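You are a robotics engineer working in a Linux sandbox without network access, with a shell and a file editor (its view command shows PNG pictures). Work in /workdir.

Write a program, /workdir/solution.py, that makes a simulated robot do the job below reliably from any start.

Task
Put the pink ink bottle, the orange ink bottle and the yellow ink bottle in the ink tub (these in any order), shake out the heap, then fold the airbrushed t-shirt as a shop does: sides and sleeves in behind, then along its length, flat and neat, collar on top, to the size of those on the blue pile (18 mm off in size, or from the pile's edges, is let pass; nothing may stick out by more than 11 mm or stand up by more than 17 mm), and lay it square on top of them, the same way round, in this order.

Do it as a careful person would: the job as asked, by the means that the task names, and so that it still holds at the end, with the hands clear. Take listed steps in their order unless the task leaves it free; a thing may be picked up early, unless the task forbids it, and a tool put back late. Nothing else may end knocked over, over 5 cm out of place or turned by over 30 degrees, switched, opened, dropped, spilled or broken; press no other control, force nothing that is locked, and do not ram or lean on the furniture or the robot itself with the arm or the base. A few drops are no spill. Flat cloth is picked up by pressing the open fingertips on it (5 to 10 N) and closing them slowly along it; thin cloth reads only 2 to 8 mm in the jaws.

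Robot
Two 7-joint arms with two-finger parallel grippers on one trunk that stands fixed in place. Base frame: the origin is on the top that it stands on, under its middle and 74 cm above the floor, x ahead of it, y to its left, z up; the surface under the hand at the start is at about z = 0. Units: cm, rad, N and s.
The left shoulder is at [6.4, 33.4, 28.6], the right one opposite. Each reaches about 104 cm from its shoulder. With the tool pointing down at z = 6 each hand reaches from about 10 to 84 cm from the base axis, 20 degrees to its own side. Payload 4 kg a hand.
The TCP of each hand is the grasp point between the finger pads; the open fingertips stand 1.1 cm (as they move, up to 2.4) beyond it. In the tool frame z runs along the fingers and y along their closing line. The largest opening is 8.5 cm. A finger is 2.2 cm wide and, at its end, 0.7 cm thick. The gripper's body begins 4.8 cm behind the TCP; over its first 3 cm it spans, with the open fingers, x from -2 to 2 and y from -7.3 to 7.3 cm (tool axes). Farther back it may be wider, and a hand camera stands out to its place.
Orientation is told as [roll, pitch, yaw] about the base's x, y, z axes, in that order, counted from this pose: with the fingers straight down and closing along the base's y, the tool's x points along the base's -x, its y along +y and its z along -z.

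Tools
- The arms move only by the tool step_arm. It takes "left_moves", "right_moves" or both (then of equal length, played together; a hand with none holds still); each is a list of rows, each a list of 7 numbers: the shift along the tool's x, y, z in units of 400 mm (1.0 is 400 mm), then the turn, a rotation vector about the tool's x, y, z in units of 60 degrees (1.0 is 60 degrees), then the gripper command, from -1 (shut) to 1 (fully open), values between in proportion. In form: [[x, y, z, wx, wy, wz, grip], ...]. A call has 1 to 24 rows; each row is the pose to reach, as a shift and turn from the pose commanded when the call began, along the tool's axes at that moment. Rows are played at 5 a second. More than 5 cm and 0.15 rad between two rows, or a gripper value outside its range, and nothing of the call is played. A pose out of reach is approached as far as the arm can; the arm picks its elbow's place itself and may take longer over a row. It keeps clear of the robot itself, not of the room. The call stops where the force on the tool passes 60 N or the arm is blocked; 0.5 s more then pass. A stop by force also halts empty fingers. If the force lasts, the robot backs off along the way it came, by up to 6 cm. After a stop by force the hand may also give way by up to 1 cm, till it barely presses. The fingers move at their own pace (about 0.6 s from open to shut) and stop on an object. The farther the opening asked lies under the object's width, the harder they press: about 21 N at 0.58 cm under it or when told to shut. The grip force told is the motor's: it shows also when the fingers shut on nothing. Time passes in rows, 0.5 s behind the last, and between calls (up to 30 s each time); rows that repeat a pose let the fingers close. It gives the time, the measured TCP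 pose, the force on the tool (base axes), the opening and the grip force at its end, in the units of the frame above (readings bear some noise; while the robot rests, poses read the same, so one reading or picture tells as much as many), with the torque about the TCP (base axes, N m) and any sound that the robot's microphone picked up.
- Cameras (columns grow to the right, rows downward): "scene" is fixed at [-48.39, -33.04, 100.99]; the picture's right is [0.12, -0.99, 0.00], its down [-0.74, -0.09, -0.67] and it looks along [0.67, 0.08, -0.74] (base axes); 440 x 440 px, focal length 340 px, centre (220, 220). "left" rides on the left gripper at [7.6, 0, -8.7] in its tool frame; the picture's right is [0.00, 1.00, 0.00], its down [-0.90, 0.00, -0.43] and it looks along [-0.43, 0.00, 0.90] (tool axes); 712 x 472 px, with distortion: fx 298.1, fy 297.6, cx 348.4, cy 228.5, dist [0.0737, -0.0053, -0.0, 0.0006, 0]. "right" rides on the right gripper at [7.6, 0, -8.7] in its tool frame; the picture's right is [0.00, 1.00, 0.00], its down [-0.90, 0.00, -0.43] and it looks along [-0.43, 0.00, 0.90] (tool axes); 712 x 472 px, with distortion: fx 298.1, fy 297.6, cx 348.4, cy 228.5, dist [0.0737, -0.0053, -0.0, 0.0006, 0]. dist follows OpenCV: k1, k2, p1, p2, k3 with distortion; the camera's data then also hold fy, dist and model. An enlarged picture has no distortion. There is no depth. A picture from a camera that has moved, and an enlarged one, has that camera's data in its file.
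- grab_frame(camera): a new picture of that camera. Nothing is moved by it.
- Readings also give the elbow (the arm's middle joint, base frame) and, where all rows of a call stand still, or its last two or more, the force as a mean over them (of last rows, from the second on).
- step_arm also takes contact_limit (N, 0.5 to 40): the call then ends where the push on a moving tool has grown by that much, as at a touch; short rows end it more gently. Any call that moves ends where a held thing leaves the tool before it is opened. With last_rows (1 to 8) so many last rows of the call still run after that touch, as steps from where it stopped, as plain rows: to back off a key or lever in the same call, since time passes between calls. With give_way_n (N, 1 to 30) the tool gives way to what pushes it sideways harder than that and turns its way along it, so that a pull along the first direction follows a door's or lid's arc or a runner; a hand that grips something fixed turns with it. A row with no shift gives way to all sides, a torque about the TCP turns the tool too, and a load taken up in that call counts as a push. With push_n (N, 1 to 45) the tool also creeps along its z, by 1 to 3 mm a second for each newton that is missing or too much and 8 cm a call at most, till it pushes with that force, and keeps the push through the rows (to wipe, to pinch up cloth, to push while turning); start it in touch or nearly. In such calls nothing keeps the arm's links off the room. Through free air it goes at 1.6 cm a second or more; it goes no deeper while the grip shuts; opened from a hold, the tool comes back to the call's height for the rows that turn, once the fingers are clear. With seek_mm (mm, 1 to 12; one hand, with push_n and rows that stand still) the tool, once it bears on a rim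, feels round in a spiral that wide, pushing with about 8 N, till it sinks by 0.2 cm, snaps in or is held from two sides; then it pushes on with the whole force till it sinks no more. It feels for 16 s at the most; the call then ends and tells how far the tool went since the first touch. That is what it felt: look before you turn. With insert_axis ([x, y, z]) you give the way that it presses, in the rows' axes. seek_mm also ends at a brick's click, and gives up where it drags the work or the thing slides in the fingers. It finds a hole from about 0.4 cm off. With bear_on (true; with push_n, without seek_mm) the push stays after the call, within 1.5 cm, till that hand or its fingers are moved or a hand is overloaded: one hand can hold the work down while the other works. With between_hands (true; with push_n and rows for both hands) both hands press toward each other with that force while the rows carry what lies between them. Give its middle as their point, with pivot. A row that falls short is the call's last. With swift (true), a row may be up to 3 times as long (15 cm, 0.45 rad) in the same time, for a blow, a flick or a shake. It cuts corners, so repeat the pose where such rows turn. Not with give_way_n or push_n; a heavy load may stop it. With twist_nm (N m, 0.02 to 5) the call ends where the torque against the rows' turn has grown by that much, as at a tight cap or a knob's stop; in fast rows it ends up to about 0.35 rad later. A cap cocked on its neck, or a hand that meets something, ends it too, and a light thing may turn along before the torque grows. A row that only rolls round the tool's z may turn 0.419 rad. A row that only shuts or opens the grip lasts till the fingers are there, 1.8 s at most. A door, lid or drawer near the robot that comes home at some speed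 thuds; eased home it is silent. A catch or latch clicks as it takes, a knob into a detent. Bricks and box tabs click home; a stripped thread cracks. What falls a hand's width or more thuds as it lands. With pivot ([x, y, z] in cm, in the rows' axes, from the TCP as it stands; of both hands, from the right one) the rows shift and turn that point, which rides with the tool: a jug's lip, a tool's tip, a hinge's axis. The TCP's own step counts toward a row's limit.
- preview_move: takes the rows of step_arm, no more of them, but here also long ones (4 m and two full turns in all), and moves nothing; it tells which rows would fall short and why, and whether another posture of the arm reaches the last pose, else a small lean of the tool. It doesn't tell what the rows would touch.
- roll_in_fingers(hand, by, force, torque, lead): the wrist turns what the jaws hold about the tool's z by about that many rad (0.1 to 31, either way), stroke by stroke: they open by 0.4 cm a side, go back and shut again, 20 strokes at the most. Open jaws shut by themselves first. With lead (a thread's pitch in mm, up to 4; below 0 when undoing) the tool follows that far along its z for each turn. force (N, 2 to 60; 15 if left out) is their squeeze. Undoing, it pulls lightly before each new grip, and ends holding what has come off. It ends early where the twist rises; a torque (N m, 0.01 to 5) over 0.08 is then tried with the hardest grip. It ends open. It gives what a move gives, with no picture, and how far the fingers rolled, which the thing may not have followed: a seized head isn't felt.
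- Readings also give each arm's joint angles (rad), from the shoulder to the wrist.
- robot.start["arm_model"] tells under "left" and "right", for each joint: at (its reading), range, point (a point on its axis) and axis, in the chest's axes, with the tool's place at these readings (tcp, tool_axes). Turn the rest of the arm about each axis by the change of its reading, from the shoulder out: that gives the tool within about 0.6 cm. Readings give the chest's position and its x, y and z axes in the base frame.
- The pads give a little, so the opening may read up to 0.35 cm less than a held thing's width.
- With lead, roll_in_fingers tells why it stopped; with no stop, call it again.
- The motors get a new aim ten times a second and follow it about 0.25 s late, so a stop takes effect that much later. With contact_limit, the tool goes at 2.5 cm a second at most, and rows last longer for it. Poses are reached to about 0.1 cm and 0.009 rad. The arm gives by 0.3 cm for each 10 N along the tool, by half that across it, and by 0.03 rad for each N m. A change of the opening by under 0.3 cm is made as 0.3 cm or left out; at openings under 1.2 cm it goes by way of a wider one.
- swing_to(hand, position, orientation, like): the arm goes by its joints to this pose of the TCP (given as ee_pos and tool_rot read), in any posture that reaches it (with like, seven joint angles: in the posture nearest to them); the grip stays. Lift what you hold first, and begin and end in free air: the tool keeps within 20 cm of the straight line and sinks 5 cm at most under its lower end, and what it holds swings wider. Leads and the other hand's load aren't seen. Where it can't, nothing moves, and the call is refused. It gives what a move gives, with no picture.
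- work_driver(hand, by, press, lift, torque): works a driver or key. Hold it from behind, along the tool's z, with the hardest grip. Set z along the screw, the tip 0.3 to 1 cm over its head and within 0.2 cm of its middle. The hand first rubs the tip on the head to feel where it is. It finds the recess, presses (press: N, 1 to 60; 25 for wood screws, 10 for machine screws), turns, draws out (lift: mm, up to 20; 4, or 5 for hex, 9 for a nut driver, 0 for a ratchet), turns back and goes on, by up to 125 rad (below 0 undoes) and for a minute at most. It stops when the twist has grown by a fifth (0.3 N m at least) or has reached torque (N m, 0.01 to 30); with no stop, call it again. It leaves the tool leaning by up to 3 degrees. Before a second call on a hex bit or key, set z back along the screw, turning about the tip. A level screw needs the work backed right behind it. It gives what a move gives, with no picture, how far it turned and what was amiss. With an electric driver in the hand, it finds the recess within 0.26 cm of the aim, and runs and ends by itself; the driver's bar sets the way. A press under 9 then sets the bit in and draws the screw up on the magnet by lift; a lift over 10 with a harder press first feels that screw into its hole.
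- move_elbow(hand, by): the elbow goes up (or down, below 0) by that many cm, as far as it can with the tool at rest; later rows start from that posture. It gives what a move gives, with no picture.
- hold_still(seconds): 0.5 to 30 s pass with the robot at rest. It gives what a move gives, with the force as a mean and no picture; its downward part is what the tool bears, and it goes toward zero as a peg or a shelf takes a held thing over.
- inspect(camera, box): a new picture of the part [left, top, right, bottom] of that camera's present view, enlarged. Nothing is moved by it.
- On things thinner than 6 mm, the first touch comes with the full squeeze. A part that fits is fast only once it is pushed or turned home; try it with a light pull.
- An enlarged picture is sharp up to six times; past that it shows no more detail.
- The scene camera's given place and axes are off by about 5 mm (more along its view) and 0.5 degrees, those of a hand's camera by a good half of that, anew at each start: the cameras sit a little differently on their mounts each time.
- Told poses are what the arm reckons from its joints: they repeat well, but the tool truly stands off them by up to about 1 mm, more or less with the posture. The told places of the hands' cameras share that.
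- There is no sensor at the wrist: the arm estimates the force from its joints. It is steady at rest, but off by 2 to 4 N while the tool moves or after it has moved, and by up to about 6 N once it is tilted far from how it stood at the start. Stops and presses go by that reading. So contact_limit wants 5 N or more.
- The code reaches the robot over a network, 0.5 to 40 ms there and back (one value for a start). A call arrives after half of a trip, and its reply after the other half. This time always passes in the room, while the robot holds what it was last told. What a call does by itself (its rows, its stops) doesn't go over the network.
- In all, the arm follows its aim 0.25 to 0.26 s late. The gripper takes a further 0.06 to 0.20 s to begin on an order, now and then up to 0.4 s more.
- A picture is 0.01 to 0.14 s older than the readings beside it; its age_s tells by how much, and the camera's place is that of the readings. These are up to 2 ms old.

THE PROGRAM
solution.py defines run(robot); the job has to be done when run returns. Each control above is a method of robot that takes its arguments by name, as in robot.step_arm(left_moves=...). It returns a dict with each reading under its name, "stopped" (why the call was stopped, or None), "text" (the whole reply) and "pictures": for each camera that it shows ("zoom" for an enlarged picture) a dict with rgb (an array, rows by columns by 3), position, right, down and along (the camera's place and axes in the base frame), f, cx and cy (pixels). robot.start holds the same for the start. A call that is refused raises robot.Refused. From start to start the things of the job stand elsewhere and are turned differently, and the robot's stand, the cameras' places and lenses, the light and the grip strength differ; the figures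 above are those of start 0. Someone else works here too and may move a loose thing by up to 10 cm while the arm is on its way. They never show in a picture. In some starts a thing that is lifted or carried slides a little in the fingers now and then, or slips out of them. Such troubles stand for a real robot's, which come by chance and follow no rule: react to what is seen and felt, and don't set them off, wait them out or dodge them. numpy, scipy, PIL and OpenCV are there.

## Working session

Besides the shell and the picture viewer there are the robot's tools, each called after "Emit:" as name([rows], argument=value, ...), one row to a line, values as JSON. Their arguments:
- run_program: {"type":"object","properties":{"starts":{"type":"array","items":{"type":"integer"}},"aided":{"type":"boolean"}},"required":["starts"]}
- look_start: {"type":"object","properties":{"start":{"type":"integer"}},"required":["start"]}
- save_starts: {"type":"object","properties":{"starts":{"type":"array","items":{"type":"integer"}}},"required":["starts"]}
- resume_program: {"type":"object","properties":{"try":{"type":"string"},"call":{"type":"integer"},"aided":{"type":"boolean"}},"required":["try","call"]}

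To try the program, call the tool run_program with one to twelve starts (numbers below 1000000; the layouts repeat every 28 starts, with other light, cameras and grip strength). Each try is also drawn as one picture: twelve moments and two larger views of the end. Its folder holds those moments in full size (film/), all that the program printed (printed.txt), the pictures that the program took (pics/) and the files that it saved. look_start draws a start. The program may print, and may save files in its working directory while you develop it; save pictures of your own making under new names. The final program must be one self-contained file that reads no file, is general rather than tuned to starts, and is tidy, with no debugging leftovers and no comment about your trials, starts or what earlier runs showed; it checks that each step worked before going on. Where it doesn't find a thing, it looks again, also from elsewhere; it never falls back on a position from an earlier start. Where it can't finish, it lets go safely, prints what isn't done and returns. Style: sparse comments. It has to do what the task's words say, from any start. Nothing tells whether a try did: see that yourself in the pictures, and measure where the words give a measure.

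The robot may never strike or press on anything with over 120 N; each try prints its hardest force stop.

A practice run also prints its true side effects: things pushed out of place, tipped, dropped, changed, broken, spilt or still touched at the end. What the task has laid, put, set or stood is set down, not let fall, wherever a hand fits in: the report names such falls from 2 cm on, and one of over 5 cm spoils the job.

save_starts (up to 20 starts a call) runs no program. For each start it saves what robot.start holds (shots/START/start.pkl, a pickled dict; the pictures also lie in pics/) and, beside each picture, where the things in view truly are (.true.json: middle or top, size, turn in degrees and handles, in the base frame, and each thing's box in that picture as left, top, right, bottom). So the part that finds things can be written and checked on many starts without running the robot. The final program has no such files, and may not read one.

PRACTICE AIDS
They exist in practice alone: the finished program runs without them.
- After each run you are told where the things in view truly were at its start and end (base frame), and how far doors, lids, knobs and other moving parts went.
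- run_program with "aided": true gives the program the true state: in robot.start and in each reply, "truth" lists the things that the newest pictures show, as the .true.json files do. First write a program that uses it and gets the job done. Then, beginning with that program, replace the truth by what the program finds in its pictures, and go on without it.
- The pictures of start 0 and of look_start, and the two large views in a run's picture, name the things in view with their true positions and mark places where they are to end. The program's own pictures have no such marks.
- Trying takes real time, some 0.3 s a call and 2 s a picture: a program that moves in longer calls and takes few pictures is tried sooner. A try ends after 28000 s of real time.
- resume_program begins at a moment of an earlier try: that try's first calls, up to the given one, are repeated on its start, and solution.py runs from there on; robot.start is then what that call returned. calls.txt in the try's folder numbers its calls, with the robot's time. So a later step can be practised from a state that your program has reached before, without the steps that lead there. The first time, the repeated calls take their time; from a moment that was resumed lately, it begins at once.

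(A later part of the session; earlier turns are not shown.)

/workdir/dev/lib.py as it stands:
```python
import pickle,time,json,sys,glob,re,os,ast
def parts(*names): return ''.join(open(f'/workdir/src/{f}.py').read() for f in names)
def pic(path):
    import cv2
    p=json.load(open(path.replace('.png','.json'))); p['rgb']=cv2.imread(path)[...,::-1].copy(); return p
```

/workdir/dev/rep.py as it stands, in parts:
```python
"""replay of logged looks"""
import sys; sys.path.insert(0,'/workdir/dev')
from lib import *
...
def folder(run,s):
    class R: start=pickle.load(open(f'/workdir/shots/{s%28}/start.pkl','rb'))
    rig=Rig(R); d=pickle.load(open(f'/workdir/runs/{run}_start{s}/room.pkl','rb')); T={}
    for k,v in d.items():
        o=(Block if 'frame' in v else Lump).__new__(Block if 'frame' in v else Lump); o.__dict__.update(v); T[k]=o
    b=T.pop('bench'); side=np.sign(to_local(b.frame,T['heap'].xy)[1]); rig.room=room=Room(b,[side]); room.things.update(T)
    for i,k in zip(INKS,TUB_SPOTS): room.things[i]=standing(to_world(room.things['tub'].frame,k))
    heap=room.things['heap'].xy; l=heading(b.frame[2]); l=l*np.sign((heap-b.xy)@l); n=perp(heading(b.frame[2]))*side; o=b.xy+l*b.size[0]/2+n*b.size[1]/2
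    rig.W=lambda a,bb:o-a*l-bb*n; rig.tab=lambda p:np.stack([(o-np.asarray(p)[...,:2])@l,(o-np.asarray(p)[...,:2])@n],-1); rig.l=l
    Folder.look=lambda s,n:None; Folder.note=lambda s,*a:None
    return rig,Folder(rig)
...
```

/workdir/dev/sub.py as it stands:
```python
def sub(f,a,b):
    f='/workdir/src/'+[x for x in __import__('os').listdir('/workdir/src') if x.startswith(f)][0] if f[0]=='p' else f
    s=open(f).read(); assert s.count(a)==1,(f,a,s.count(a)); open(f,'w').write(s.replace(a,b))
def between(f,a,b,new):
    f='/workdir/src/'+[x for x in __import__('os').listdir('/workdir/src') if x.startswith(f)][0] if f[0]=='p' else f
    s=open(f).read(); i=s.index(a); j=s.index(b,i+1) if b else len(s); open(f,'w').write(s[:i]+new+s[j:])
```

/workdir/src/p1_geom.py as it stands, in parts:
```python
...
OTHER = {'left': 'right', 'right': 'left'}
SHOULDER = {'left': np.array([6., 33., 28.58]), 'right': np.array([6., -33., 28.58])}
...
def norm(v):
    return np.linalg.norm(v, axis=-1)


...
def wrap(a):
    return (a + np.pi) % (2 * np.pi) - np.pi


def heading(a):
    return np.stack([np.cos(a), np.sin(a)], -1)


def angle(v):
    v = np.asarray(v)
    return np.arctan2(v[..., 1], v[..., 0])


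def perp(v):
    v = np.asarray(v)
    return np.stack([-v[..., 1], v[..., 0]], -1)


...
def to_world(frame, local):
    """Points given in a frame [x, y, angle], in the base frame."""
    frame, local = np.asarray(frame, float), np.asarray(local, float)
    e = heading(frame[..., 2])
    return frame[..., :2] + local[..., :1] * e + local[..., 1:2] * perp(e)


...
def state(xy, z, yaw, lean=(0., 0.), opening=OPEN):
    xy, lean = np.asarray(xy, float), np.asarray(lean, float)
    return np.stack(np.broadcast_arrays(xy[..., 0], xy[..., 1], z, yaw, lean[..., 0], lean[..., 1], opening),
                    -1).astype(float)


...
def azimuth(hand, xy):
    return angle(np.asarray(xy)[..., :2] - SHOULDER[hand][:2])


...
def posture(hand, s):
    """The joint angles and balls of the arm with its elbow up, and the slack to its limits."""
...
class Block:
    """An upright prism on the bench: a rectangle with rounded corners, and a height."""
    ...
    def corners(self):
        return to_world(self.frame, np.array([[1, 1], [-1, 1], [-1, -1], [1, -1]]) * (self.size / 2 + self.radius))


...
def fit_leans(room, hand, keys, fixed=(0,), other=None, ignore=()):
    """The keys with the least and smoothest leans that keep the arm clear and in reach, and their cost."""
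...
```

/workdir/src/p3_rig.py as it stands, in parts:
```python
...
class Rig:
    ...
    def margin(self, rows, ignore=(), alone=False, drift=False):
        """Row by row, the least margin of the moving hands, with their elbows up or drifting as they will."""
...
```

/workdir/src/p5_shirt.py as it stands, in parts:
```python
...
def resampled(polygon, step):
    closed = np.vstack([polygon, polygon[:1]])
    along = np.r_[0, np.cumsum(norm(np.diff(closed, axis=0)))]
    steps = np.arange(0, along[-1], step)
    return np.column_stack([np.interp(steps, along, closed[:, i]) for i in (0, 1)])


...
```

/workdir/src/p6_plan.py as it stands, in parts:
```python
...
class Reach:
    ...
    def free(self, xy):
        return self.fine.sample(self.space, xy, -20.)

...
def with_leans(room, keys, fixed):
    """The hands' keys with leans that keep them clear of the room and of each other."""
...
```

Emit:
run_program(starts=[6,16,18,10,11,12,7,9,19,15,21,22], aided=true)

```text
start 6: the program ran to its end; ended at 74 s after 32 calls; force stops 0; side effects: none; picture: runs/009_start6/film.png
truly, at the start (base frame, cm): pink ink bottle middle [5.6, -18.6, 5.0], turned -66.0 degrees; ink tub inside top [18.9, -3.4, 0.4], turned -89.0 degrees; orange ink bottle middle [16.1, -22.7, 5.0], turned -76.0 degrees; yellow ink bottle middle [27.5, -21.6, 5.0], turned -96.0 degrees; airbrushed t-shirt middle [45.7, -84.3, 3.2], its own corners (two of the hem, then the upper outer ends) [[49.8, -88.9, 0.2], [45.6, -82.6, 0.1], [47.2, -73.2, 0.8], [52.5, -81.1, 1.3]], the middle of its top edge [47.4, -72.3, 0.4], 19% lying open; polishing cloth middle [59.2, -15.0, 2.0], its own corners [[59.3, -16.1, 0.1], [63.7, -5.9, 0.1], [61.5, -7.0, 3.8], [50.2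, -28.0, 0.1]], 29% lying open; folded t-shirt middle [19.1, -82.6, 3.1], turned -88.0 degrees; folded t-shirt middle [20.0, -82.0, 1.0], turned -90.0 degrees; ink tub middle [18.9, -3.4, 2.3], turned -89.0 degrees
truly, at the end (base frame, cm): pink ink bottle middle [5.6, -18.6, 5.0], turned -66.0 degrees; ink tub inside top [18.9, -3.4, 0.4], turned -89.0 degrees; orange ink bottle middle [16.1, -22.7, 5.0], turned -76.0 degrees; yellow ink bottle middle [27.5, -21.6, 5.0], turned -96.0 degrees; airbrushed t-shirt middle [45.7, -84.3, 3.2], its own corners (two of the hem, then the upper outer ends) [[49.8, -88.9, 0.2], [45.6, -82.6, 0.1], [47.2, -73.2, 0.8], [52.5, -81.1, 1.3]], the middle of its top edge [47.4, -72.3, 0.4], 19% lying open; folded t-shirt middle [17.7, -82.5, 3.1], turned -95.0 degrees; folded t-shirt middle [18.5, -83.0, 1.0], turned -95.0 degrees

start 16: the program ran to its end; ended at 47 s after 20 calls; force stops 0; side effects: ts pile was pushed out of place; picture: runs/009_start16/film.png
truly, at the start (base frame, cm): pink ink bottle middle [6.7, -10.9, 5.0], turned -84.0 degrees; ink tub inside top [21.1, 4.0, 0.4], turned -77.0 degrees; orange ink bottle middle [18.9, -12.0, 5.0], turned -72.0 degrees; yellow ink bottle middle [29.3, -11.7, 5.0], turned -106.0 degrees; airbrushed t-shirt middle [57.9, -72.4, 3.2], its own corners (two of the hem, then the upper outer ends) [[60.2, -78.1, 0.2], [58.5, -70.8, 0.1], [63.3, -62.5, 0.8], [65.4, -71.8, 1.3]], the middle of its top edge [63.8, -61.8, 0.4], 19% lying open; polishing cloth middle [59.2, -5.0, 2.0], its own corners [[59.3, -6.1, 0.1], [63.7, 4.1, 0.1], [61.5, 3.0, 3.8], [50.2, -18.0, 0.1]], 29% lying open; ink tub middle [21.1, 4.0, 2.3], turned -77.0 degrees
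truly, at the end (base frame, cm): pink ink bottle middle [6.7, -10.9, 5.0], turned -84.0 degrees; ink tub inside top [21.1, 4.0, 0.4], turned -77.0 degrees; orange ink bottle middle [18.9, -12.0, 5.0], turned -72.0 degrees; yellow ink bottle middle [29.3, -11.7, 5.0], turned -106.0 degrees; airbrushed t-shirt middle [57.9, -72.4, 3.2], its own corners (two of the hem, then the upper outer ends) [[60.2, -78.1, 0.2], [58.5, -70.8, 0.1], [63.3, -62.5, 0.8], [65.4, -71.8, 1.3]], the middle of its top edge [63.8, -61.8, 0.4], 19% lying open; folded t-shirt middle [10.8, -54.4, 3.1], turned -85.0 degrees; folded t-shirt middle [12.0, -54.3, 1.0], turned -86.0 degrees
error Slipped('stopped in row 3 (right hand): the held thing left the tool; the commanded pose is now the measured one')

start 18: the program ran to its end; ended at 66 s after 33 calls; force stops 0; side effects: none; picture: runs/009_start18/film.png
truly, at the start (base frame, cm): pink ink bottle middle [5.4, -10.0, 5.0], turned -80.0 degrees; ink tub inside top [16.9, 5.3, 0.4], turned -107.0 degrees; orange ink bottle middle [14.8, -14.0, 5.0], turned -110.0 degrees; yellow ink bottle middle [27.7, -10.7, 5.0], turned -101.0 degrees; airbrushed t-shirt middle [46.5, -73.4, 3.2], its own corners (two of the hem, then the upper outer ends) [[51.3, -77.4, 0.2], [46.2, -71.7, 0.1], [46.4, -62.2, 0.8], [52.7, -69.2, 1.3]], the middle of its top edge [46.5, -61.3, 0.4], 19% lying open; polishing cloth middle [59.2, -5.0, 2.0], its own corners [[59.3, -6.1, 0.1], [63.7, 4.1, 0.1], [61.5, 3.0, 3.8], [50.2, -18.0, 0.1]], 29% lying open; folded t-shirt middle [19.4, -70.1, 3.1], turned -76.0 degrees; folded t-shirt middle [20.4, -68.8, 1.0], turned -79.0 degrees
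truly, at the end (base frame, cm): pink ink bottle middle [5.4, -10.0, 5.0], turned -80.0 degrees; ink tub inside top [16.9, 5.3, 0.4], turned -107.0 degrees; orange ink bottle middle [14.8, -14.0, 5.0], turned -110.0 degrees; yellow ink bottle middle [27.7, -10.7, 5.0], turned -101.0 degrees; airbrushed t-shirt middle [46.5, -73.4, 3.2], its own corners (two of the hem, then the upper outer ends) [[51.3, -77.4, 0.2], [46.2, -71.7, 0.1], [46.4, -62.2, 0.8], [52.7, -69.2, 1.3]], the middle of its top edge [46.5, -61.3, 0.4], 19% lying open; folded t-shirt middle [19.6, -70.7, 3.1], turned -76.0 degrees; folded t-shirt middle [20.6, -69.4, 1.0], turned -78.0 degrees

start 10: the program ran to its end; ended at 86 s after 35 calls; force stops 0; side effects: none; picture: runs/009_start10/film.png
truly, at the start (base frame, cm): pink ink bottle middle [43.0, 18.3, 5.0], turned 52.0 degrees; ink tub inside top [29.4, 4.2, 0.4], turned 76.0 degrees; orange ink bottle middle [35.0, 24.9, 5.0], turned 115.0 degrees; yellow ink bottle middle [25.5, 16.8, 5.0], turned 96.0 degrees; airbrushed t-shirt middle [-7.1, 84.5, 3.2], its own corners (two of the hem, then the upper outer ends) [[-11.9, 88.4, 0.2], [-6.8, 82.8, 0.1], [-7.0, 73.3, 0.8], [-13.3, 80.3, 1.3]], the middle of its top edge [-7.0, 72.4, 0.4], 19% lying open; ink tub middle [29.4, 4.2, 2.3], turned 76.0 degrees; folded t-shirt middle [27.2, 80.1, 3.1], turned 79.0 degrees; folded t-shirt middle [26.2, 80.5, 1.0], turned 76.0 degrees
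truly, at the end (base frame, cm): pink ink bottle middle [43.0, 18.3, 5.0], turned 52.0 degrees; ink tub inside top [29.4, 4.2, 0.4], turned 76.0 degrees; orange ink bottle middle [35.0, 24.9, 5.0], turned 115.0 degrees; yellow ink bottle middle [25.5, 16.8, 5.0], turned 96.0 degrees; airbrushed t-shirt middle [-7.1, 84.5, 3.2], its own corners (two of the hem, then the upper outer ends) [[-11.9, 88.4, 0.2], [-6.8, 82.8, 0.1], [-7.0, 73.3, 0.8], [-13.3, 80.3, 1.3]], the middle of its top edge [-7.0, 72.4, 0.4], 19% lying open; folded t-shirt middle [28.6, 79.9, 3.1], turned 72.0 degrees; folded t-shirt middle [27.8, 80.5, 1.0], turned 72.0 degrees

start 11: the program ran to its end; ended at 66 s after 23 calls; force stops 0; side effects: none; picture: runs/009_start11/film.png
truly, at the start (base frame, cm): pink ink bottle middle [42.2, 20.8, 5.0], turned 75.0 degrees; ink tub inside top [29.7, 3.3, 0.4], turned 111.0 degrees; orange ink bottle middle [32.3, 20.6, 5.0], turned 108.0 degrees; yellow ink bottle middle [21.2, 17.7, 5.0], turned 62.0 degrees; airbrushed t-shirt middle [-9.1, 79.6, 3.2], its own corners (two of the hem, then the upper outer ends) [[-14.4, 82.7, 0.2], [-8.5, 77.9, 0.1], [-7.3, 68.5, 0.8], [-14.6, 74.5, 1.3]], the middle of its top edge [-7.2, 67.6, 0.4], 18% lying open; ink tub middle [29.7, 3.3, 2.3], turned 111.0 degrees; folded t-shirt middle [34.8, 82.2, 3.1], turned 94.0 degrees; folded t-shirt middle [33.7, 81.6, 1.0], turned 91.0 degrees
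truly, at the end (base frame, cm): pink ink bottle middle [42.2, 20.8, 5.0], turned 75.0 degrees; ink tub inside top [29.7, 3.3, 0.4], turned 111.0 degrees; orange ink bottle middle [32.3, 20.6, 5.0], turned 108.0 degrees; yellow ink bottle middle [21.2, 17.7, 5.0], turned 62.0 degrees; airbrushed t-shirt middle [-9.1, 79.6, 3.2], its own corners (two of the hem, then the upper outer ends) [[-14.4, 82.7, 0.2], [-8.5, 77.9, 0.1], [-7.3, 68.5, 0.8], [-14.6, 74.5, 1.3]], the middle of its top edge [-7.2, 67.6, 0.4], 18% lying open; folded t-shirt middle [34.8, 82.2, 3.1], turned 94.0 degrees; folded t-shirt middle [33.7, 81.6, 1.0], turned 91.0 degrees
error Failed('the left arm did not get there')

start 12: the program ran to its end; ended at 71 s after 34 calls; force stops 0; side effects: none; picture: runs/009_start12/film.png
truly, at the start (base frame, cm): pink ink bottle middle [42.9, 17.2, 5.0], turned 65.0 degrees; ink tub inside top [32.5, 5.0, 0.4], turned 89.0 degrees; orange ink bottle middle [33.5, 20.1, 5.0], turned 114.0 degrees; yellow ink bottle middle [25.5, 22.3, 5.0], turned 67.0 degrees; airbrushed t-shirt middle [-3.6, 83.3, 3.2], its own corners (two of the hem, then the upper outer ends) [[-6.1, 88.9, 0.2], [-4.1, 81.6, 0.1], [-8.5, 73.1, 0.8], [-11.1, 82.2, 1.3]], the middle of its top edge [-8.9, 72.3, 0.4], 19% lying open; ink tub middle [32.5, 5.0, 2.3], turned 89.0 degrees
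truly, at the end (base frame, cm): pink ink bottle middle [42.9, 17.2, 5.0], turned 65.0 degrees; ink tub inside top [32.5, 5.0, 0.4], turned 89.0 degrees; orange ink bottle middle [33.5, 20.1, 5.0], turned 114.0 degrees; yellow ink bottle middle [25.5, 22.3, 5.0], turned 67.0 degrees; airbrushed t-shirt middle [-3.6, 83.3, 3.2], its own corners (two of the hem, then the upper outer ends) [[-6.1, 88.9, 0.2], [-4.1, 81.6, 0.1], [-8.5, 73.1, 0.8], [-11.1, 82.2, 1.3]], the middle of its top edge [-8.9, 72.3, 0.4], 19% lying open; folded t-shirt middle [36.4, 81.2, 3.1], turned 96.0 degrees; folded t-shirt middle [35.1, 80.3, 1.0], turned 93.0 degrees

start 7: the program ran to its end; ended at 59 s after 20 calls; force stops 0; side effects: none; picture: runs/009_start7/film.png
truly, at the start (base frame, cm): pink ink bottle middle [36.9, -14.6, 5.0], turned 40.0 degrees; ink tub inside top [19.9, -16.6, 0.4], turned 49.0 degrees; orange ink bottle middle [29.0, -8.5, 5.0], turned 37.0 degrees; yellow ink bottle middle [23.7, -3.3, 5.0], turned 68.0 degrees; airbrushed t-shirt middle [50.0, 62.1, 3.2], its own corners (two of the hem, then the upper outer ends) [[50.7, 68.2, 0.2], [48.7, 60.9, 0.1], [40.6, 55.9, 0.8], [43.1, 65.0, 1.3]], the middle of its top edge [39.8, 55.4, 0.4], 19% lying open; ink tub middle [19.9, -16.6, 2.3], turned 49.0 degrees; folded t-shirt middle [73.5, 37.8, 3.1], turned 49.0 degrees; folded t-shirt middle [72.1, 38.1, 1.0], turned 47.0 degrees
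truly, at the end (base frame, cm): pink ink bottle middle [36.9, -14.6, 5.0], turned 40.0 degrees; yellow ink bottle middle [23.7, -3.3, 5.0], turned 68.0 degrees; airbrushed t-shirt middle [50.0, 62.1, 3.2], its own corners (two of the hem, then the upper outer ends) [[50.7, 68.2, 0.2], [48.7, 60.9, 0.1], [40.6, 55.9, 0.8], [43.1, 65.0, 1.3]], the middle of its top edge [39.8, 55.4, 0.4], 19% lying open; folded t-shirt middle [73.5, 37.8, 3.1], turned 49.0 degrees; folded t-shirt middle [72.1, 38.1, 1.0], turned 47.0 degrees
error Failed('the left arm did not get there')

start 9: the program ran to its end; ended at 65 s after 25 calls; force stops 0; side effects: none; picture: runs/009_start9/film.png
truly, at the start (base frame, cm): pink ink bottle middle [24.4, -10.4, 5.0], turned 47.0 degrees; ink tub inside top [7.2, -13.1, 0.4], turned 55.0 degrees; orange ink bottle middle [21.5, -0.4, 5.0], turned 41.0 degrees; yellow ink bottle middle [9.1, 6.8, 5.0], turned 45.0 degrees; airbrushed t-shirt middle [30.7, 70.5, 3.2], its own corners (two of the hem, then the upper outer ends) [[29.8, 76.7, 0.2], [29.7, 69.1, 0.1], [23.2, 62.2, 0.8], [23.2, 71.6, 1.3]], the middle of its top edge [22.5, 61.5, 0.4], 19% lying open; folded t-shirt middle [57.9, 42.5, 3.1], turned 34.0 degrees; folded t-shirt middle [57.4, 43.4, 1.0], turned 31.0 degrees; ink tub middle [7.2, -13.1, 2.3], turned 55.0 degrees
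truly, at the end (base frame, cm): pink ink bottle middle [24.4, -10.4, 5.0], turned 47.0 degrees; ink tub inside top [7.2, -13.1, 0.4], turned 55.0 degrees; orange ink bottle middle [21.5, -0.4, 5.0], turned 41.0 degrees; yellow ink bottle middle [9.1, 6.8, 5.0], turned 45.0 degrees; airbrushed t-shirt middle [30.7, 70.5, 3.2], its own corners (two of the hem, then the upper outer ends) [[29.8, 76.7, 0.2], [29.7, 69.1, 0.1], [23.2, 62.2, 0.8], [23.2, 71.6, 1.3]], the middle of its top edge [22.5, 61.5, 0.4], 19% lying open; folded t-shirt middle [57.9, 42.5, 3.1], turned 34.0 degrees; folded t-shirt middle [57.4, 43.4, 1.0], turned 31.0 degrees
error Failed('the left arm did not get there')

start 19: the program ran to its end; ended at 89 s after 38 calls; force stops 0; side effects: none; picture: runs/009_start19/film.png
truly, at the start (base frame, cm): pink ink bottle middle [37.7, -15.8, 5.0], turned 58.0 degrees; ink tub inside top [18.5, -15.3, 0.4], turned 59.0 degrees; orange ink bottle middle [28.9, -6.6, 5.0], turned 63.0 degrees; yellow ink bottle middle [24.9, -0.4, 5.0], turned 54.0 degrees; airbrushed t-shirt middle [45.5, 62.0, 3.2], its own corners (two of the hem, then the upper outer ends) [[48.4, 67.5, 0.2], [43.8, 61.4, 0.1], [34.5, 59.7, 0.8], [40.1, 67.3, 1.3]], the middle of its top edge [33.6, 59.6, 0.4], 19% lying open; folded t-shirt middle [73.9, 33.0, 3.1], turned 62.0 degrees; folded t-shirt middle [72.3, 32.7, 1.0], turned 60.0 degrees; ink tub middle [18.5, -15.3, 2.3], turned 59.0 degrees
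truly, at the end (base frame, cm): pink ink bottle middle [37.7, -15.8, 5.0], turned 58.0 degrees; ink tub inside top [18.5, -15.3, 0.4], turned 59.0 degrees; orange ink bottle middle [28.9, -6.6, 5.0], turned 63.0 degrees; airbrushed t-shirt middle [45.5, 62.0, 3.2], its own corners (two of the hem, then the upper outer ends) [[48.4, 67.5, 0.2], [43.8, 61.4, 0.1], [34.5, 59.7, 0.8], [40.1, 67.3, 1.3]], the middle of its top edge [33.6, 59.6, 0.4], 19% lying open; folded t-shirt middle [74.9, 34.7, 3.1], turned 62.0 degrees; folded t-shirt middle [73.3, 34.5, 1.0], turned 60.0 degrees

start 15: the program ran to its end; ended at 80 s after 33 calls; force stops 0; side effects: none; picture: runs/009_start15/film.png
truly, at the start (base frame, cm): pink ink bottle middle [42.1, 19.0, 5.0], turned 90.0 degrees; ink tub inside top [32.2, 7.7, 0.4], turned 88.0 degrees; orange ink bottle middle [32.2, 23.6, 5.0], turned 74.0 degrees; yellow ink bottle middle [22.3, 19.1, 5.0], turned 92.0 degrees; airbrushed t-shirt middle [-6.4, 82.2, 3.2], its own corners (two of the hem, then the upper outer ends) [[-11.7, 85.4, 0.2], [-5.8, 80.5, 0.1], [-4.6, 71.1, 0.8], [-11.9, 77.1, 1.3]], the middle of its top edge [-4.5, 70.2, 0.4], 19% lying open; ink tub middle [32.2, 7.7, 2.3], turned 88.0 degrees; folded t-shirt middle [40.2, 79.0, 3.1], turned 92.0 degrees; folded t-shirt middle [39.3, 78.5, 1.0], turned 90.0 degrees
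truly, at the end (base frame, cm): pink ink bottle middle [42.1, 19.0, 5.0], turned 90.0 degrees; ink tub inside top [32.2, 7.7, 0.4], turned 88.0 degrees; orange ink bottle middle [32.2, 23.6, 5.0], turned 74.0 degrees; yellow ink bottle middle [22.3, 19.1, 5.0], turned 92.0 degrees; airbrushed t-shirt middle [-6.4, 82.2, 3.2], its own corners (two of the hem, then the upper outer ends) [[-11.7, 85.4, 0.2], [-5.8, 80.5, 0.1], [-4.6, 71.1, 0.8], [-11.9, 77.1, 1.3]], the middle of its top edge [-4.5, 70.2, 0.4], 19% lying open

start 21: the program ran to its end; ended at 63 s after 23 calls; force stops 0; side effects: none; picture: runs/009_start21/film.png
truly, at the start (base frame, cm): pink ink bottle middle [44.1, 16.7, 5.0], turned 113.0 degrees; ink tub inside top [29.7, 3.8, 0.4], turned 112.0 degrees; orange ink bottle middle [31.3, 20.4, 5.0], turned 53.0 degrees; yellow ink bottle middle [24.9, 18.4, 5.0], turned 106.0 degrees; airbrushed t-shirt middle [-7.4, 85.0, 3.2], its own corners (two of the hem, then the upper outer ends) [[-10.7, 90.2, 0.2], [-7.7, 83.3, 0.1], [-10.8, 74.3, 0.8], [-14.6, 82.9, 1.3]], the middle of its top edge [-11.1, 73.4, 0.4], 19% lying open; ink tub middle [29.7, 3.8, 2.3], turned 112.0 degrees
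truly, at the end (base frame, cm): pink ink bottle middle [44.1, 16.7, 5.0], turned 113.0 degrees; ink tub inside top [29.7, 3.8, 0.4], turned 112.0 degrees; orange ink bottle middle [31.3, 20.4, 5.0], turned 53.0 degrees; yellow ink bottle middle [24.9, 18.4, 5.0], turned 106.0 degrees; airbrushed t-shirt middle [-7.4, 85.0, 3.2], its own corners (two of the hem, then the upper outer ends) [[-10.7, 90.2, 0.2], [-7.7, 83.3, 0.1], [-10.8, 74.3, 0.8], [-14.6, 82.9, 1.3]], the middle of its top edge [-11.1, 73.4, 0.4], 19% lying open; folded t-shirt middle [35.6, 81.4, 3.1], turned 97.0 degrees; folded t-shirt middle [34.4, 80.4, 1.0], turned 95.0 degrees; polishing cloth middle [-9.1, 15.0, 2.0], its own corners [[-9.3, 16.1, 0.1], [-13.7, 6.0, 0.1], [-11.5, 7.0, 3.8], [-0.2, 28.0, 0.1]], 29% lying open; ink tub middle [29.7, 3.8, 2.3], turned 112.0 degrees
error Failed('the left arm did not get there')

start 22: the program ran to its end; ended at 75 s after 37 calls; force stops 0; side effects: none; picture: runs/009_start22/film.png
truly, at the start (base frame, cm): pink ink bottle middle [40.1, 20.0, 5.0], turned 108.0 degrees; ink tub inside top [32.5, 5.5, 0.4], turned 122.0 degrees; orange ink bottle middle [30.9, 21.4, 5.0], turned 93.0 degrees; yellow ink bottle middle [20.6, 21.3, 5.0], turned 88.0 degrees; airbrushed t-shirt middle [-7.9, 78.4, 3.2], its own corners (two of the hem, then the upper outer ends) [[-13.3, 81.4, 0.2], [-7.3, 76.8, 0.1], [-5.8, 67.4, 0.8], [-13.3, 73.2, 1.3]], the middle of its top edge [-5.7, 66.5, 0.4], 19% lying open; ink tub middle [32.5, 5.5, 2.3], turned 122.0 degrees; folded t-shirt middle [29.1, 80.0, 3.1], turned 76.0 degrees; folded t-shirt middle [28.1, 80.1, 1.0], turned 73.0 degrees
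truly, at the end (base frame, cm): pink ink bottle middle [40.1, 20.0, 5.0], turned 108.0 degrees; ink tub inside top [32.5, 5.5, 0.4], turned 122.0 degrees; orange ink bottle middle [30.9, 21.4, 5.0], turned 93.0 degrees; yellow ink bottle middle [20.6, 21.3, 5.0], turned 88.0 degrees; airbrushed t-shirt middle [-7.9, 78.4, 3.2], its own corners (two of the hem, then the upper outer ends) [[-13.3, 81.4, 0.2], [-7.3, 76.8, 0.1], [-5.8, 67.4, 0.8], [-13.3, 73.2, 1.3]], the middle of its top edge [-5.7, 66.5, 0.4], 19% lying open; folded t-shirt middle [29.2, 80.5, 3.1], turned 76.0 degrees; folded t-shirt middle [28.2, 80.6, 1.0], turned 73.0 degrees; polishing cloth middle [-9.1, 15.0, 2.0], its own corners [[-9.3, 16.1, 0.1], [-13.7, 6.0, 0.1], [-11.5, 7.0, 3.8], [-0.2, 28.0, 0.1]], 29% lying open
```

```bash
cd /workdir; for s in 6 16 18 10 11 12 7 9 19; do echo "== $s"; grep -E "## |Error|Failed" runs/009_start$s/log.txt | cut -c1-200; done; grep -A12 "## PUSH" runs/009_start6/log.txt | cut -c1-150 | head -30
```

```text
== 6
## PILE [ 19.07 -82.85   0.  ] [23.   21.04] [([19.1, -82.6, 3.1], -88.0), ([20.0, -82.0, 1.0], -90.0)]
## PUSH 0 (np.float64(9.728725804855763), array([ 19.08, -97.87,   1.9 ,  -1.57,  -0.  ,   0.  ,   8.5 ]))
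## PILE [ 18.21 -67.79   0.04] [23.14 20.66] [([18.5, -67.7, 3.1], -86.0), ([19.7, -67.9, 1.0], -87.0)]
## PUSH 0 (np.float64(-1.8317319051320045), array([ 18.19, -52.96,   1.9 ,  -1.57,   0.  ,  -0.  ,   8.5 ]))
## PILE [ 17.52 -82.7    6.17] [23.48 20.64] [([17.7, -82.5, 3.1], -95.0), ([18.5, -83.0, 1.0], -95.0)]
== 16
## PILE [ 12.17 -69.41   0.04] [22.74 20.54] [([12.2, -69.3, 3.1], -86.0), ([13.3, -68.6, 1.0], -89.0)]
## PUSH 1 (np.float64(15.84155225999148), array([ 12.75, -84.17,   1.9 ,  -1.53,  -0.01,   0.35,   8.5 ]))
== 18
## PILE [ 19.33 -70.07   0.21] [23.31 20.83] [([19.4, -70.1, 3.1], -76.0), ([20.4, -68.8, 1.0], -79.0)]
## PUSH 2 (np.float64(-5.293750320753283), array([ 19.33, -70.07,   6.  ,  -1.36,  -0.  ,   0.  ,   8.5 ]))
## PILE [ 16.51 -56.1    0.22] [22.86 20.51] []
## PUSH 2 (np.float64(2.5841155310714115), array([ 16.51, -56.1 ,   6.  ,  -1.36,   0.  ,  -0.  ,   8.5 ]))
## PILE [ 19.43 -70.5    0.21] [23.23 20.78] [([19.6, -70.7, 3.1], -76.0), ([20.6, -69.4, 1.0], -78.0)]
== 10
## PILE [27.1  80.45  2.9 ] [23.05 20.52] [([27.2, 80.1, 3.1], 79.0), ([26.2, 80.5, 1.0], 76.0)]
## PUSH 0 (np.float64(9.24725985009077), array([30.58, 94.79,  1.9 ,  1.33, -0.  , -0.  ,  8.5 ]))
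## PILE [24.18 65.7   2.96] [22.86 20.59] [([24.1, 65.3, 3.1], 81.0), ([23.3, 66.5, 1.0], 79.0)]
## PUSH 0 (np.float64(-1.6992239728321614), array([20.69, 51.32,  1.9 ,  1.33,  0.  ,  0.  ,  8.5 ]))
## PILE [28.45 80.26  2.8 ] [23.06 20.49] [([28.6, 79.9, 3.1], 72.0), ([27.8, 80.5, 1.0], 72.0)]
== 11
## PILE [34.62 82.48  3.17] [23.29 20.82] [([34.8, 82.2, 3.1], 94.0), ([33.7, 81.6, 1.0], 91.0)]
## PUSH 1 (np.float64(-10.89810954197845), array([34.23, 97.38,  1.9 , -1.54,  0.01, -0.35,  8.5 ]))
    raise Failed(f'the {hand} arm did not get there')
<run_path>.Failed: the left arm did not get there
== 12
## PILE [36.11 80.67  3.21] [23.32 20.65] [([36.2, 80.8, 3.1], 96.0), ([35.0, 79.9, 1.0], 93.0)]
## PUSH 2 (np.float64(23.707351389744186), array([36.11, 80.67,  6.  ,  1.63,  0.  , -0.  ,  8.5 ]))
## PILE [37.29 66.43  3.22] [23.02 20.74] [([37.2, 66.4, 3.1], 96.0), ([36.0, 65.6, 1.0], 93.0)]
## PUSH 2 (np.float64(16.465505034971688), array([37.29, 66.43,  6.  ,  1.63, -0.  ,  0.  ,  8.5 ]))
## PILE [36.36 81.38  3.21] [23.19 20.89] [([36.4, 81.2, 3.1], 96.0), ([35.1, 80.3, 1.0], 93.0)]
== 7
## PILE [73.22 38.15  2.39] [23.26 21.01] []
## PUSH 0 (np.float64(-9.614514959504866), array([83.43, 49.15,  1.9 , -2.32, -0.  , -0.  ,  8.5 ]))
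    raise Failed(f'the {hand} arm did not get there')
<run_path>.Failed: the left arm did not get there
== 9
## PILE [57.57 43.05  2.13] [23.23 21.11] [([57.9, 42.5, 3.1], 34.0), ([57.4, 43.4, 1.0], 31.0)]
## PUSH 1 (np.float64(-6.395578283876361), array([70.3 , 51.08,  1.9 , -2.58, -0.3 , -0.19,  8.5 ]))
    raise Failed(f'the {hand} arm did not get there')
<run_path>.Failed: the left arm did not get there
== 19
## PILE [74.2  33.55  2.62] [22.94 20.73] [([73.9, 33.0, 3.1], 62.0), ([72.3, 32.7, 1.0], 60.0)]
## PUSH 2 (np.float64(6.135301255158318), array([74.2 , 33.55,  6.  , -2.09, -0.  , -0.  ,  8.5 ]))
## PILE [68.05 22.71  2.64] [23.08 20.79] [([67.7, 22.1, 3.1], 64.0), ([66.2, 21.9, 1.0], 61.0)]
## PUSH 2 (np.float64(-0.09697160143298333), array([68.05, 22.71,  6.  ,  1.05,  0.  ,  0.  ,  8.5 ]))
## PILE [75.15 35.26  2.62] [22.96 20.76] [([74.9, 34.7, 3.1], 62.0), ([73.3, 34.5, 1.0], 60.0)]
## PUSH 0 (np.float64(9.728725804855763), array([ 19.08, -97.87,   1.9 ,  -1.57,  -0.  ,   0.  ,   8.5 ]))
[16 t=39.7 R=96] step 9  |r [19.06, -97.89, 14.04] F[-1.0, 0.4, 0.1] w8.51 
[17 t=43.2 R=100] swin  {'hand': 'right'} |r [19.09, -97.88, 13.96] F[-0.5, -0.2, -0.8] w8.51 
[18 t=44.5 R=102] step 3  |r [19.04, -97.81, 1.96] F[0.1, -0.9, 0.0] w8.51 
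[19 t=46.4 R=104] step 7  |r [19.06, -91.77, 2.02] F[0.4, -1.9, 1.1] w8.51 
[20 t=48.4 R=107] step 7  |r [19.0, -85.68, 2.15] F[0.6, -3.3, 3.5] w8.58 
[21 t=50.3 R=111] step 7  |r [19.0, -79.48, 2.15] F[-1.8, -1.8, 4.9] w8.58 
[22 t=51.7 R=112] step 4  |r [19.09, -80.43, 14.07] F[0.7, -0.3, -0.9] w8.51 
[23 t=54.2 R=115] step 9  |r [24.32, -61.6, 38.05] F[-1.8, -0.8, 0.0] w8.51 
[24 t=54.2 R=117] grab  {'camera': 'right'} 
## PILE [ 18.21 -67.79   0.04] [23.14 20.66] [([18.5, -67.7, 3.1], -86.0), ([19.7, -67.9, 1.0], -87.0)]
## PUSH 0 (np.float64(-1.8317319051320045), array([ 18.19, -52.96,   1.9 ,  -1.57,   0.  ,  -0.  ,   8.5 ]))
[25 t=57.1 R=120] step 9  |r [18.09, -53.01, 13.96] F[-0.1, 0.6, -0.8] w8.51 
[26 t=63.0 R=125] step 3  |r [18.19, -52.98, 1.91] F[-0.8, 1.5, 0.2] w8.51 
[27 t=65.8 R=128] step 7  |r [18.27, -59.06, 1.9] F[0.0, 0.6, -0.7] w8.51 
[28 t=67.8 R=131] step 7  |r [18.19, -65.18, 1.95] F[1.0, 1.8, 0.1] w8.51 
[29 t=69.7 R=135] step 7  |r [18.25, -71.33, 1.96] F[-1.3, 3.0, 0.6] w8.51 
[30 t=71.8 R=137] step 4  |r [18.19, -70.39, 14.01] F[-0.9, -0.1, -0.3] w8.51 
[31 t=74.4 R=140] step 6  |r [24.82, -81.5, 38.02] F[-0.1, -0.1, -0.7] w8.51 
[32 t=74.4 R=141] grab  {'camera': 'right'} 
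## PILE [ 17.52 -82.7    6.17] [23.48 20.64] [([17.7, -82.5, 3.1], -95.0), ([18.5, -83.0, 1.0], -95.0)]
```

```bash
cd /workdir
mkdir -p rooms; for r in 007 008 009; do for d in runs/${r}_start*; do s=${d##*start}; [ -f $d/room.pkl ] && cp $d/room.pkl rooms/$s.pkl; done; done; ls rooms | wc -l
python - <<'EOF'
import sys; sys.path.insert(0,'/workdir/dev')
from sub import *
sub('/workdir/dev/rep.py',"open(f'/workdir/runs/{run}_start{s}/room.pkl','rb')","open(f'/workdir/runs/{run}_start{s}/room.pkl' if run else f'/workdir/rooms/{s}.pkl','rb')")
EOF
cat > dev/t_z.py <<'EOF'
import sys; sys.path.insert(0,'/workdir/dev')
from rep import *
Z=np.array([[11,53],[11,50],[-1,38],[-12,26],[-2,16],[7,8.]])
def zmargin(rig,f,frame,half=8.):
    room=rig.room; near=f.pile_hand; far=OTHER[near]; y=perp(heading(frame[2])); sg=np.sign(y@(SHOULDER[far][:2]-frame[:2]))
    best=(-99,None)
    for flipf,flipn in ((1,-1),(-1,-1),(-1,1)):
        keys={}
        for hand,s,fl in ((far,sg,flipf),(near,-sg,flipn)):
            xy=to_world(frame,np.column_stack([Z[:,0],np.full(len(Z),s*half)])); az=azimuth(hand,xy.mean(0))
            keys[hand]=state(xy,Z[:,1],az+wrap(angle(fl*sg*y)-az),opening=0.)
        keys=with_leans(room,keys,())
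        keys[far]=fit_leans(room,far,keys[far],(),posture(near,keys[near])[1])[0]
        m=rig.margin(keys).min(); lean=max(norm(k[-1,4:6]) for k in keys.values())
        sc=min(m,3)-5*max(lean-.3,0)
        if sc>best[0]: best=(sc,m,lean,flipf,flipn)
    return best
for s in map(int,sys.argv[1:]):
    rig,f=folder(None,s); room=rig.room; pile=room.things.pop('pile'); a0,b0=rig.tab(pile.xy)
    print('==',s,'pile',rig.tab(pile.xy),'near',rig.tab(SHOULDER[f.pile_hand]),'far',rig.tab(SHOULDER[OTHER[f.pile_hand]]))
    for b in range(18,70,8):
        row=''
        for a in range(18,76,6):
            P=Block([*rig.W(a,b),pile.frame[2]],pile.size,4.3); pts=resampled(P.corners(),2.)
            if room.free(pts).min()<0: row+='      .     '; continue
            sc,m,lean,ff,fn=zmargin(rig,f,P.frame); row+=f'{max(m,-9):4.0f}/{lean:3.1f}{"o" if ff>0 else "i"}{"o" if fn<0 else "i"}  '
        print(f'b{b:3d} ',row,flush=True)
EOF
(python dev/t_z.py 0 4 16 > /tmp/a.txt &) ; python dev/t_z.py 3 20 2 14; sleep 5; cat /tmp/a.txt
```

```text
24
== 3 pile [16.6 57.6] near [65. 31.] far [131.  31.]
b 18    -9/1.3oo    -7/1.2oo    -4/1.4oo    -3/1.2io    -3/1.2io    -5/1.1oo        .           .           .           .     
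b 26    -9/1.3oo    -5/1.2io    -7/1.3oo    -4/0.8oo    -5/0.7io    -4/0.6io        .           .           .           .     
b 34    -9/1.3io    -5/1.3io    -6/1.2io    -4/1.2oo    -3/0.5io    -3/0.3io        .       -3/0.9oo        .           .     
b 42    -9/1.2oo    -5/1.4io    -2/1.3oo    -1/0.9oo    -1/0.7io    -2/0.6ii        .           .           .           .     
b 50    -9/1.2oo    -4/1.4io     0/1.2oo     2/0.9oo     3/0.8io     2/0.7oo     2/0.5oo     0/0.6oo    -3/0.5oo        .     
b 58    -9/1.3io    -4/1.3io     2/1.1io     4/0.8oo     4/0.6oo     3/0.5oo     4/0.4oo     3/0.4oo     2/0.3oo        .     
b 66    -9/1.3oo    -6/1.3io     2/1.2io     4/0.9io     4/0.6io     4/0.5oo     3/0.4oo     4/0.3io     5/0.3oo     3/0.3oo  
== 20 pile [14.3 53.2] near [65.  30.5] far [131.   30.5]
b 18    -9/1.3oo    -5/1.2io    -4/1.0io    -4/1.4io    -3/1.2io    -5/1.1oo        .           .           .           .     
b 26    -9/1.3io    -4/1.3io    -6/1.1io    -4/1.2io    -4/1.0io    -5/0.6io        .       -4/0.9oo        .           .     
b 34    -9/1.2oo    -4/1.3io    -3/1.3io    -4/1.2oo    -4/0.6oo    -4/0.3io        .       -2/0.9oo        .           .     
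b 42    -9/1.3io    -4/1.4oo    -1/1.3oo     0/0.8oo    -0/0.7oo    -1/0.7oo        .           .           .           .     
b 50    -9/1.2oo    -4/1.1oo     1/1.2oo     3/0.9oo     3/0.8oo     3/0.6oo     2/0.5oo    -1/0.5oo    -3/0.5oo    -4/0.4oo  
b 58    -9/1.3io    -3/1.3io     3/1.1io     3/0.8io     3/0.6oo     4/0.5oo     4/0.4oo     3/0.3oo     2/0.3oo     0/0.3oo  
b 66    -9/1.3oo    -8/1.2oo    -0/1.2io     4/0.9io     3/0.6io     4/0.4io     3/0.3io     4/0.3io     4/0.3oo     3/0.3oo  
== 2 pile [18.5 61.5] near [60.5 25.3] far [106.7  72.4]
b 18    -9/1.3oo    -4/1.4oo    -2/1.2oo    -3/0.8oo    -4/0.8io        .           .           .           .           .     
b 26    -3/1.2oo     0/1.2oo     1/1.0oo     1/0.8io     0/0.6io        .           .       -2/0.7oo        .           .     
b 34     3/0.9oo     3/0.8oo     4/0.6io     3/0.8io     2/0.6io        .           .           .           .           .     
b 42     4/0.8io     3/0.6io     4/0.6io     3/0.3oo     4/0.5io        .           .           .           .           .     
b 50     4/0.6io     4/0.4io     5/0.4io     4/0.4oo     3/0.5io     2/0.3oo     3/0.5oo     1/0.4io    -1/0.5oo        .     
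b 58     4/0.6io     4/0.3io     5/0.3io     4/0.4io     4/0.4io     3/0.4io     3/0.6oo     4/0.5oo     4/0.5io        .     
b 66     4/0.4io     3/0.3io     5/0.3oo     4/0.3oo     4/0.4oo     4/0.3oo     4/0.3oo     4/0.2oo     4/0.2oo     3/0.2oo  
== 14 pile [15.8 55.8] near [65.4 10.6] far [112.1  57.3]
b 18    -1/1.0io     3/1.0oo     1/0.8io     1/0.8io     0/0.8oo    -1/0.5io        .           .           .           .     
b 26     3/0.9io     3/0.8io     2/0.6io     1/0.5io     1/0.4io     0/0.6io        .           .           .           .     
b 34     4/0.7io     4/0.6io     4/0.4io     3/0.3io     3/0.4oo     2/0.5io     1/0.5io        .           .           .     
b 42     4/0.7io     4/0.4io     5/0.3io     4/0.4io     3/0.4oo     2/0.4io     2/0.3oo     2/0.3oo    -0/0.2oo    -1/0.2oo  
b 50     4/0.6io     5/0.4io     4/0.3io     5/0.4io     4/0.4oo     4/0.3oo     2/0.3oo     2/0.3oo     1/0.2oo    -0/0.3oo  
b 58     4/0.6io     4/0.4io     4/0.3io     5/0.5io     4/0.4oo     3/0.3io     3/0.3oo     4/0.3oo     4/0.5oo     4/0.2oo  
b 66     5/0.6io     3/0.4io     3/0.3io     4/0.4oo     3/0.4oo     5/0.3oo     3/0.3oo     5/0.3oo     4/0.2oo     5/0.2oo  
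== 0 pile [18.9 60.7] near [60. 64.] far [126.  64.]
b 18    -9/1.3io    -9/1.3oo    -9/1.3oo    -5/1.2io     2/0.9oo     4/0.7oo     4/0.6oo        .           .           .     
b 26    -9/1.3oo    -9/1.3oo    -6/1.2oo     1/1.0io     5/0.7io     4/0.6oo     6/0.4oo     5/0.3oo        .           .     
b 34    -9/1.3oo    -8/1.3oo    -1/1.0io     3/0.7oo     4/0.6oo     4/0.4oo     4/0.3oo     4/0.1oo        .           .     
b 42    -9/1.3oo    -4/1.1oo     3/0.9io     2/0.8io     1/0.5oo     0/0.4oo     1/0.3oo     3/0.3oo     1/0.2oo     3/0.3oo  
b 50    -9/1.3io    -1/1.2io    -0/1.0io    -2/0.6io    -4/0.7oo        .           .           .           .           .     
b 58    -7/1.1oo    -5/1.3oo    -4/1.0io    -3/0.8io    -4/0.7io        .           .       -0/0.6oo        .           .     
b 66    -5/1.2io    -4/1.3io    -3/0.9io    -3/0.8io    -4/0.6io        .           .       -3/0.7oo        .           .     
== 4 pile [17.7 52.1] near [65. 68.] far [131.  68.]
b 18    -9/1.3oo    -9/1.3oo    -9/1.3oo    -9/1.3oo    -4/1.2io     3/0.9io     4/0.7io     4/0.6oo        .           .     
b 26    -9/1.3oo    -9/1.3oo    -9/1.3oo    -5/1.2io     3/0.9io     5/0.7io     3/0.6io     3/0.4oo        .           .     
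b 34    -9/1.3oo    -9/1.3oo    -7/1.3io     1/1.1io     4/0.7io     3/0.6io     4/0.4io     5/0.3io        .           .     
b 42    -9/1.3oo    -9/1.3io    -2/1.2io     3/0.9io     3/0.6oo     3/0.5oo     2/0.4oo     3/0.3oo     4/0.3oo     4/0.2oo  
b 50    -9/1.3oo    -7/1.1oo     1/1.1io     1/0.8io    -1/0.6io    -2/0.5io    -4/0.3io    -4/0.5io    -0/0.3oo    -2/0.3oo  
b 58    -9/1.3io    -4/1.4io    -3/1.2oo    -3/0.9io    -3/0.5io    -4/0.4io        .           .           .           .     
b 66    -9/1.2oo    -3/1.4io    -3/1.2io    -2/0.9io    -3/0.8ii    -5/0.6io        .       -3/0.8oo    -2/0.7oo        .     
== 16 pile [18.5 61.8] near [55.  68.5] far [121.   68.5]
b 18    -9/1.3oo    -9/1.3oo    -6/1.3io     1/1.0io     3/0.7io     4/0.6oo     4/0.4oo     5/0.3oo        .           .     
b 26    -9/1.3oo    -7/1.3io     0/1.0io     4/0.7io     4/0.6io     4/0.4io     4/0.3oo     4/0.1oo        .           .     
b 34    -9/1.3io    -1/1.2io     4/0.9io     3/0.6io     4/0.4io     4/0.3io     3/0.3oo     4/0.2oo        .           .     
b 42    -5/1.1oo     2/1.1io     4/0.8io     3/0.6oo     3/0.4oo     3/0.3oo     3/0.3oo     4/0.2oo     4/0.2oo     5/0.2oo  
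b 50    -1/1.2io     0/0.9io     0/0.6io    -1/0.5io    -3/0.6oo    -5/0.5oo    -2/0.3io    -0/0.3oo    -0/0.3oo     3/0.3oo  
b 58    -3/1.3oo    -3/0.8oo    -3/0.8ii    -3/0.7io        .           .           .           .           .        1/0.3oo  
b 66    -3/1.3io    -3/0.9oo    -2/0.8io    -4/0.6io        .           .       -1/0.7oo    -3/0.7ii        .       -1/0.7oo  
```

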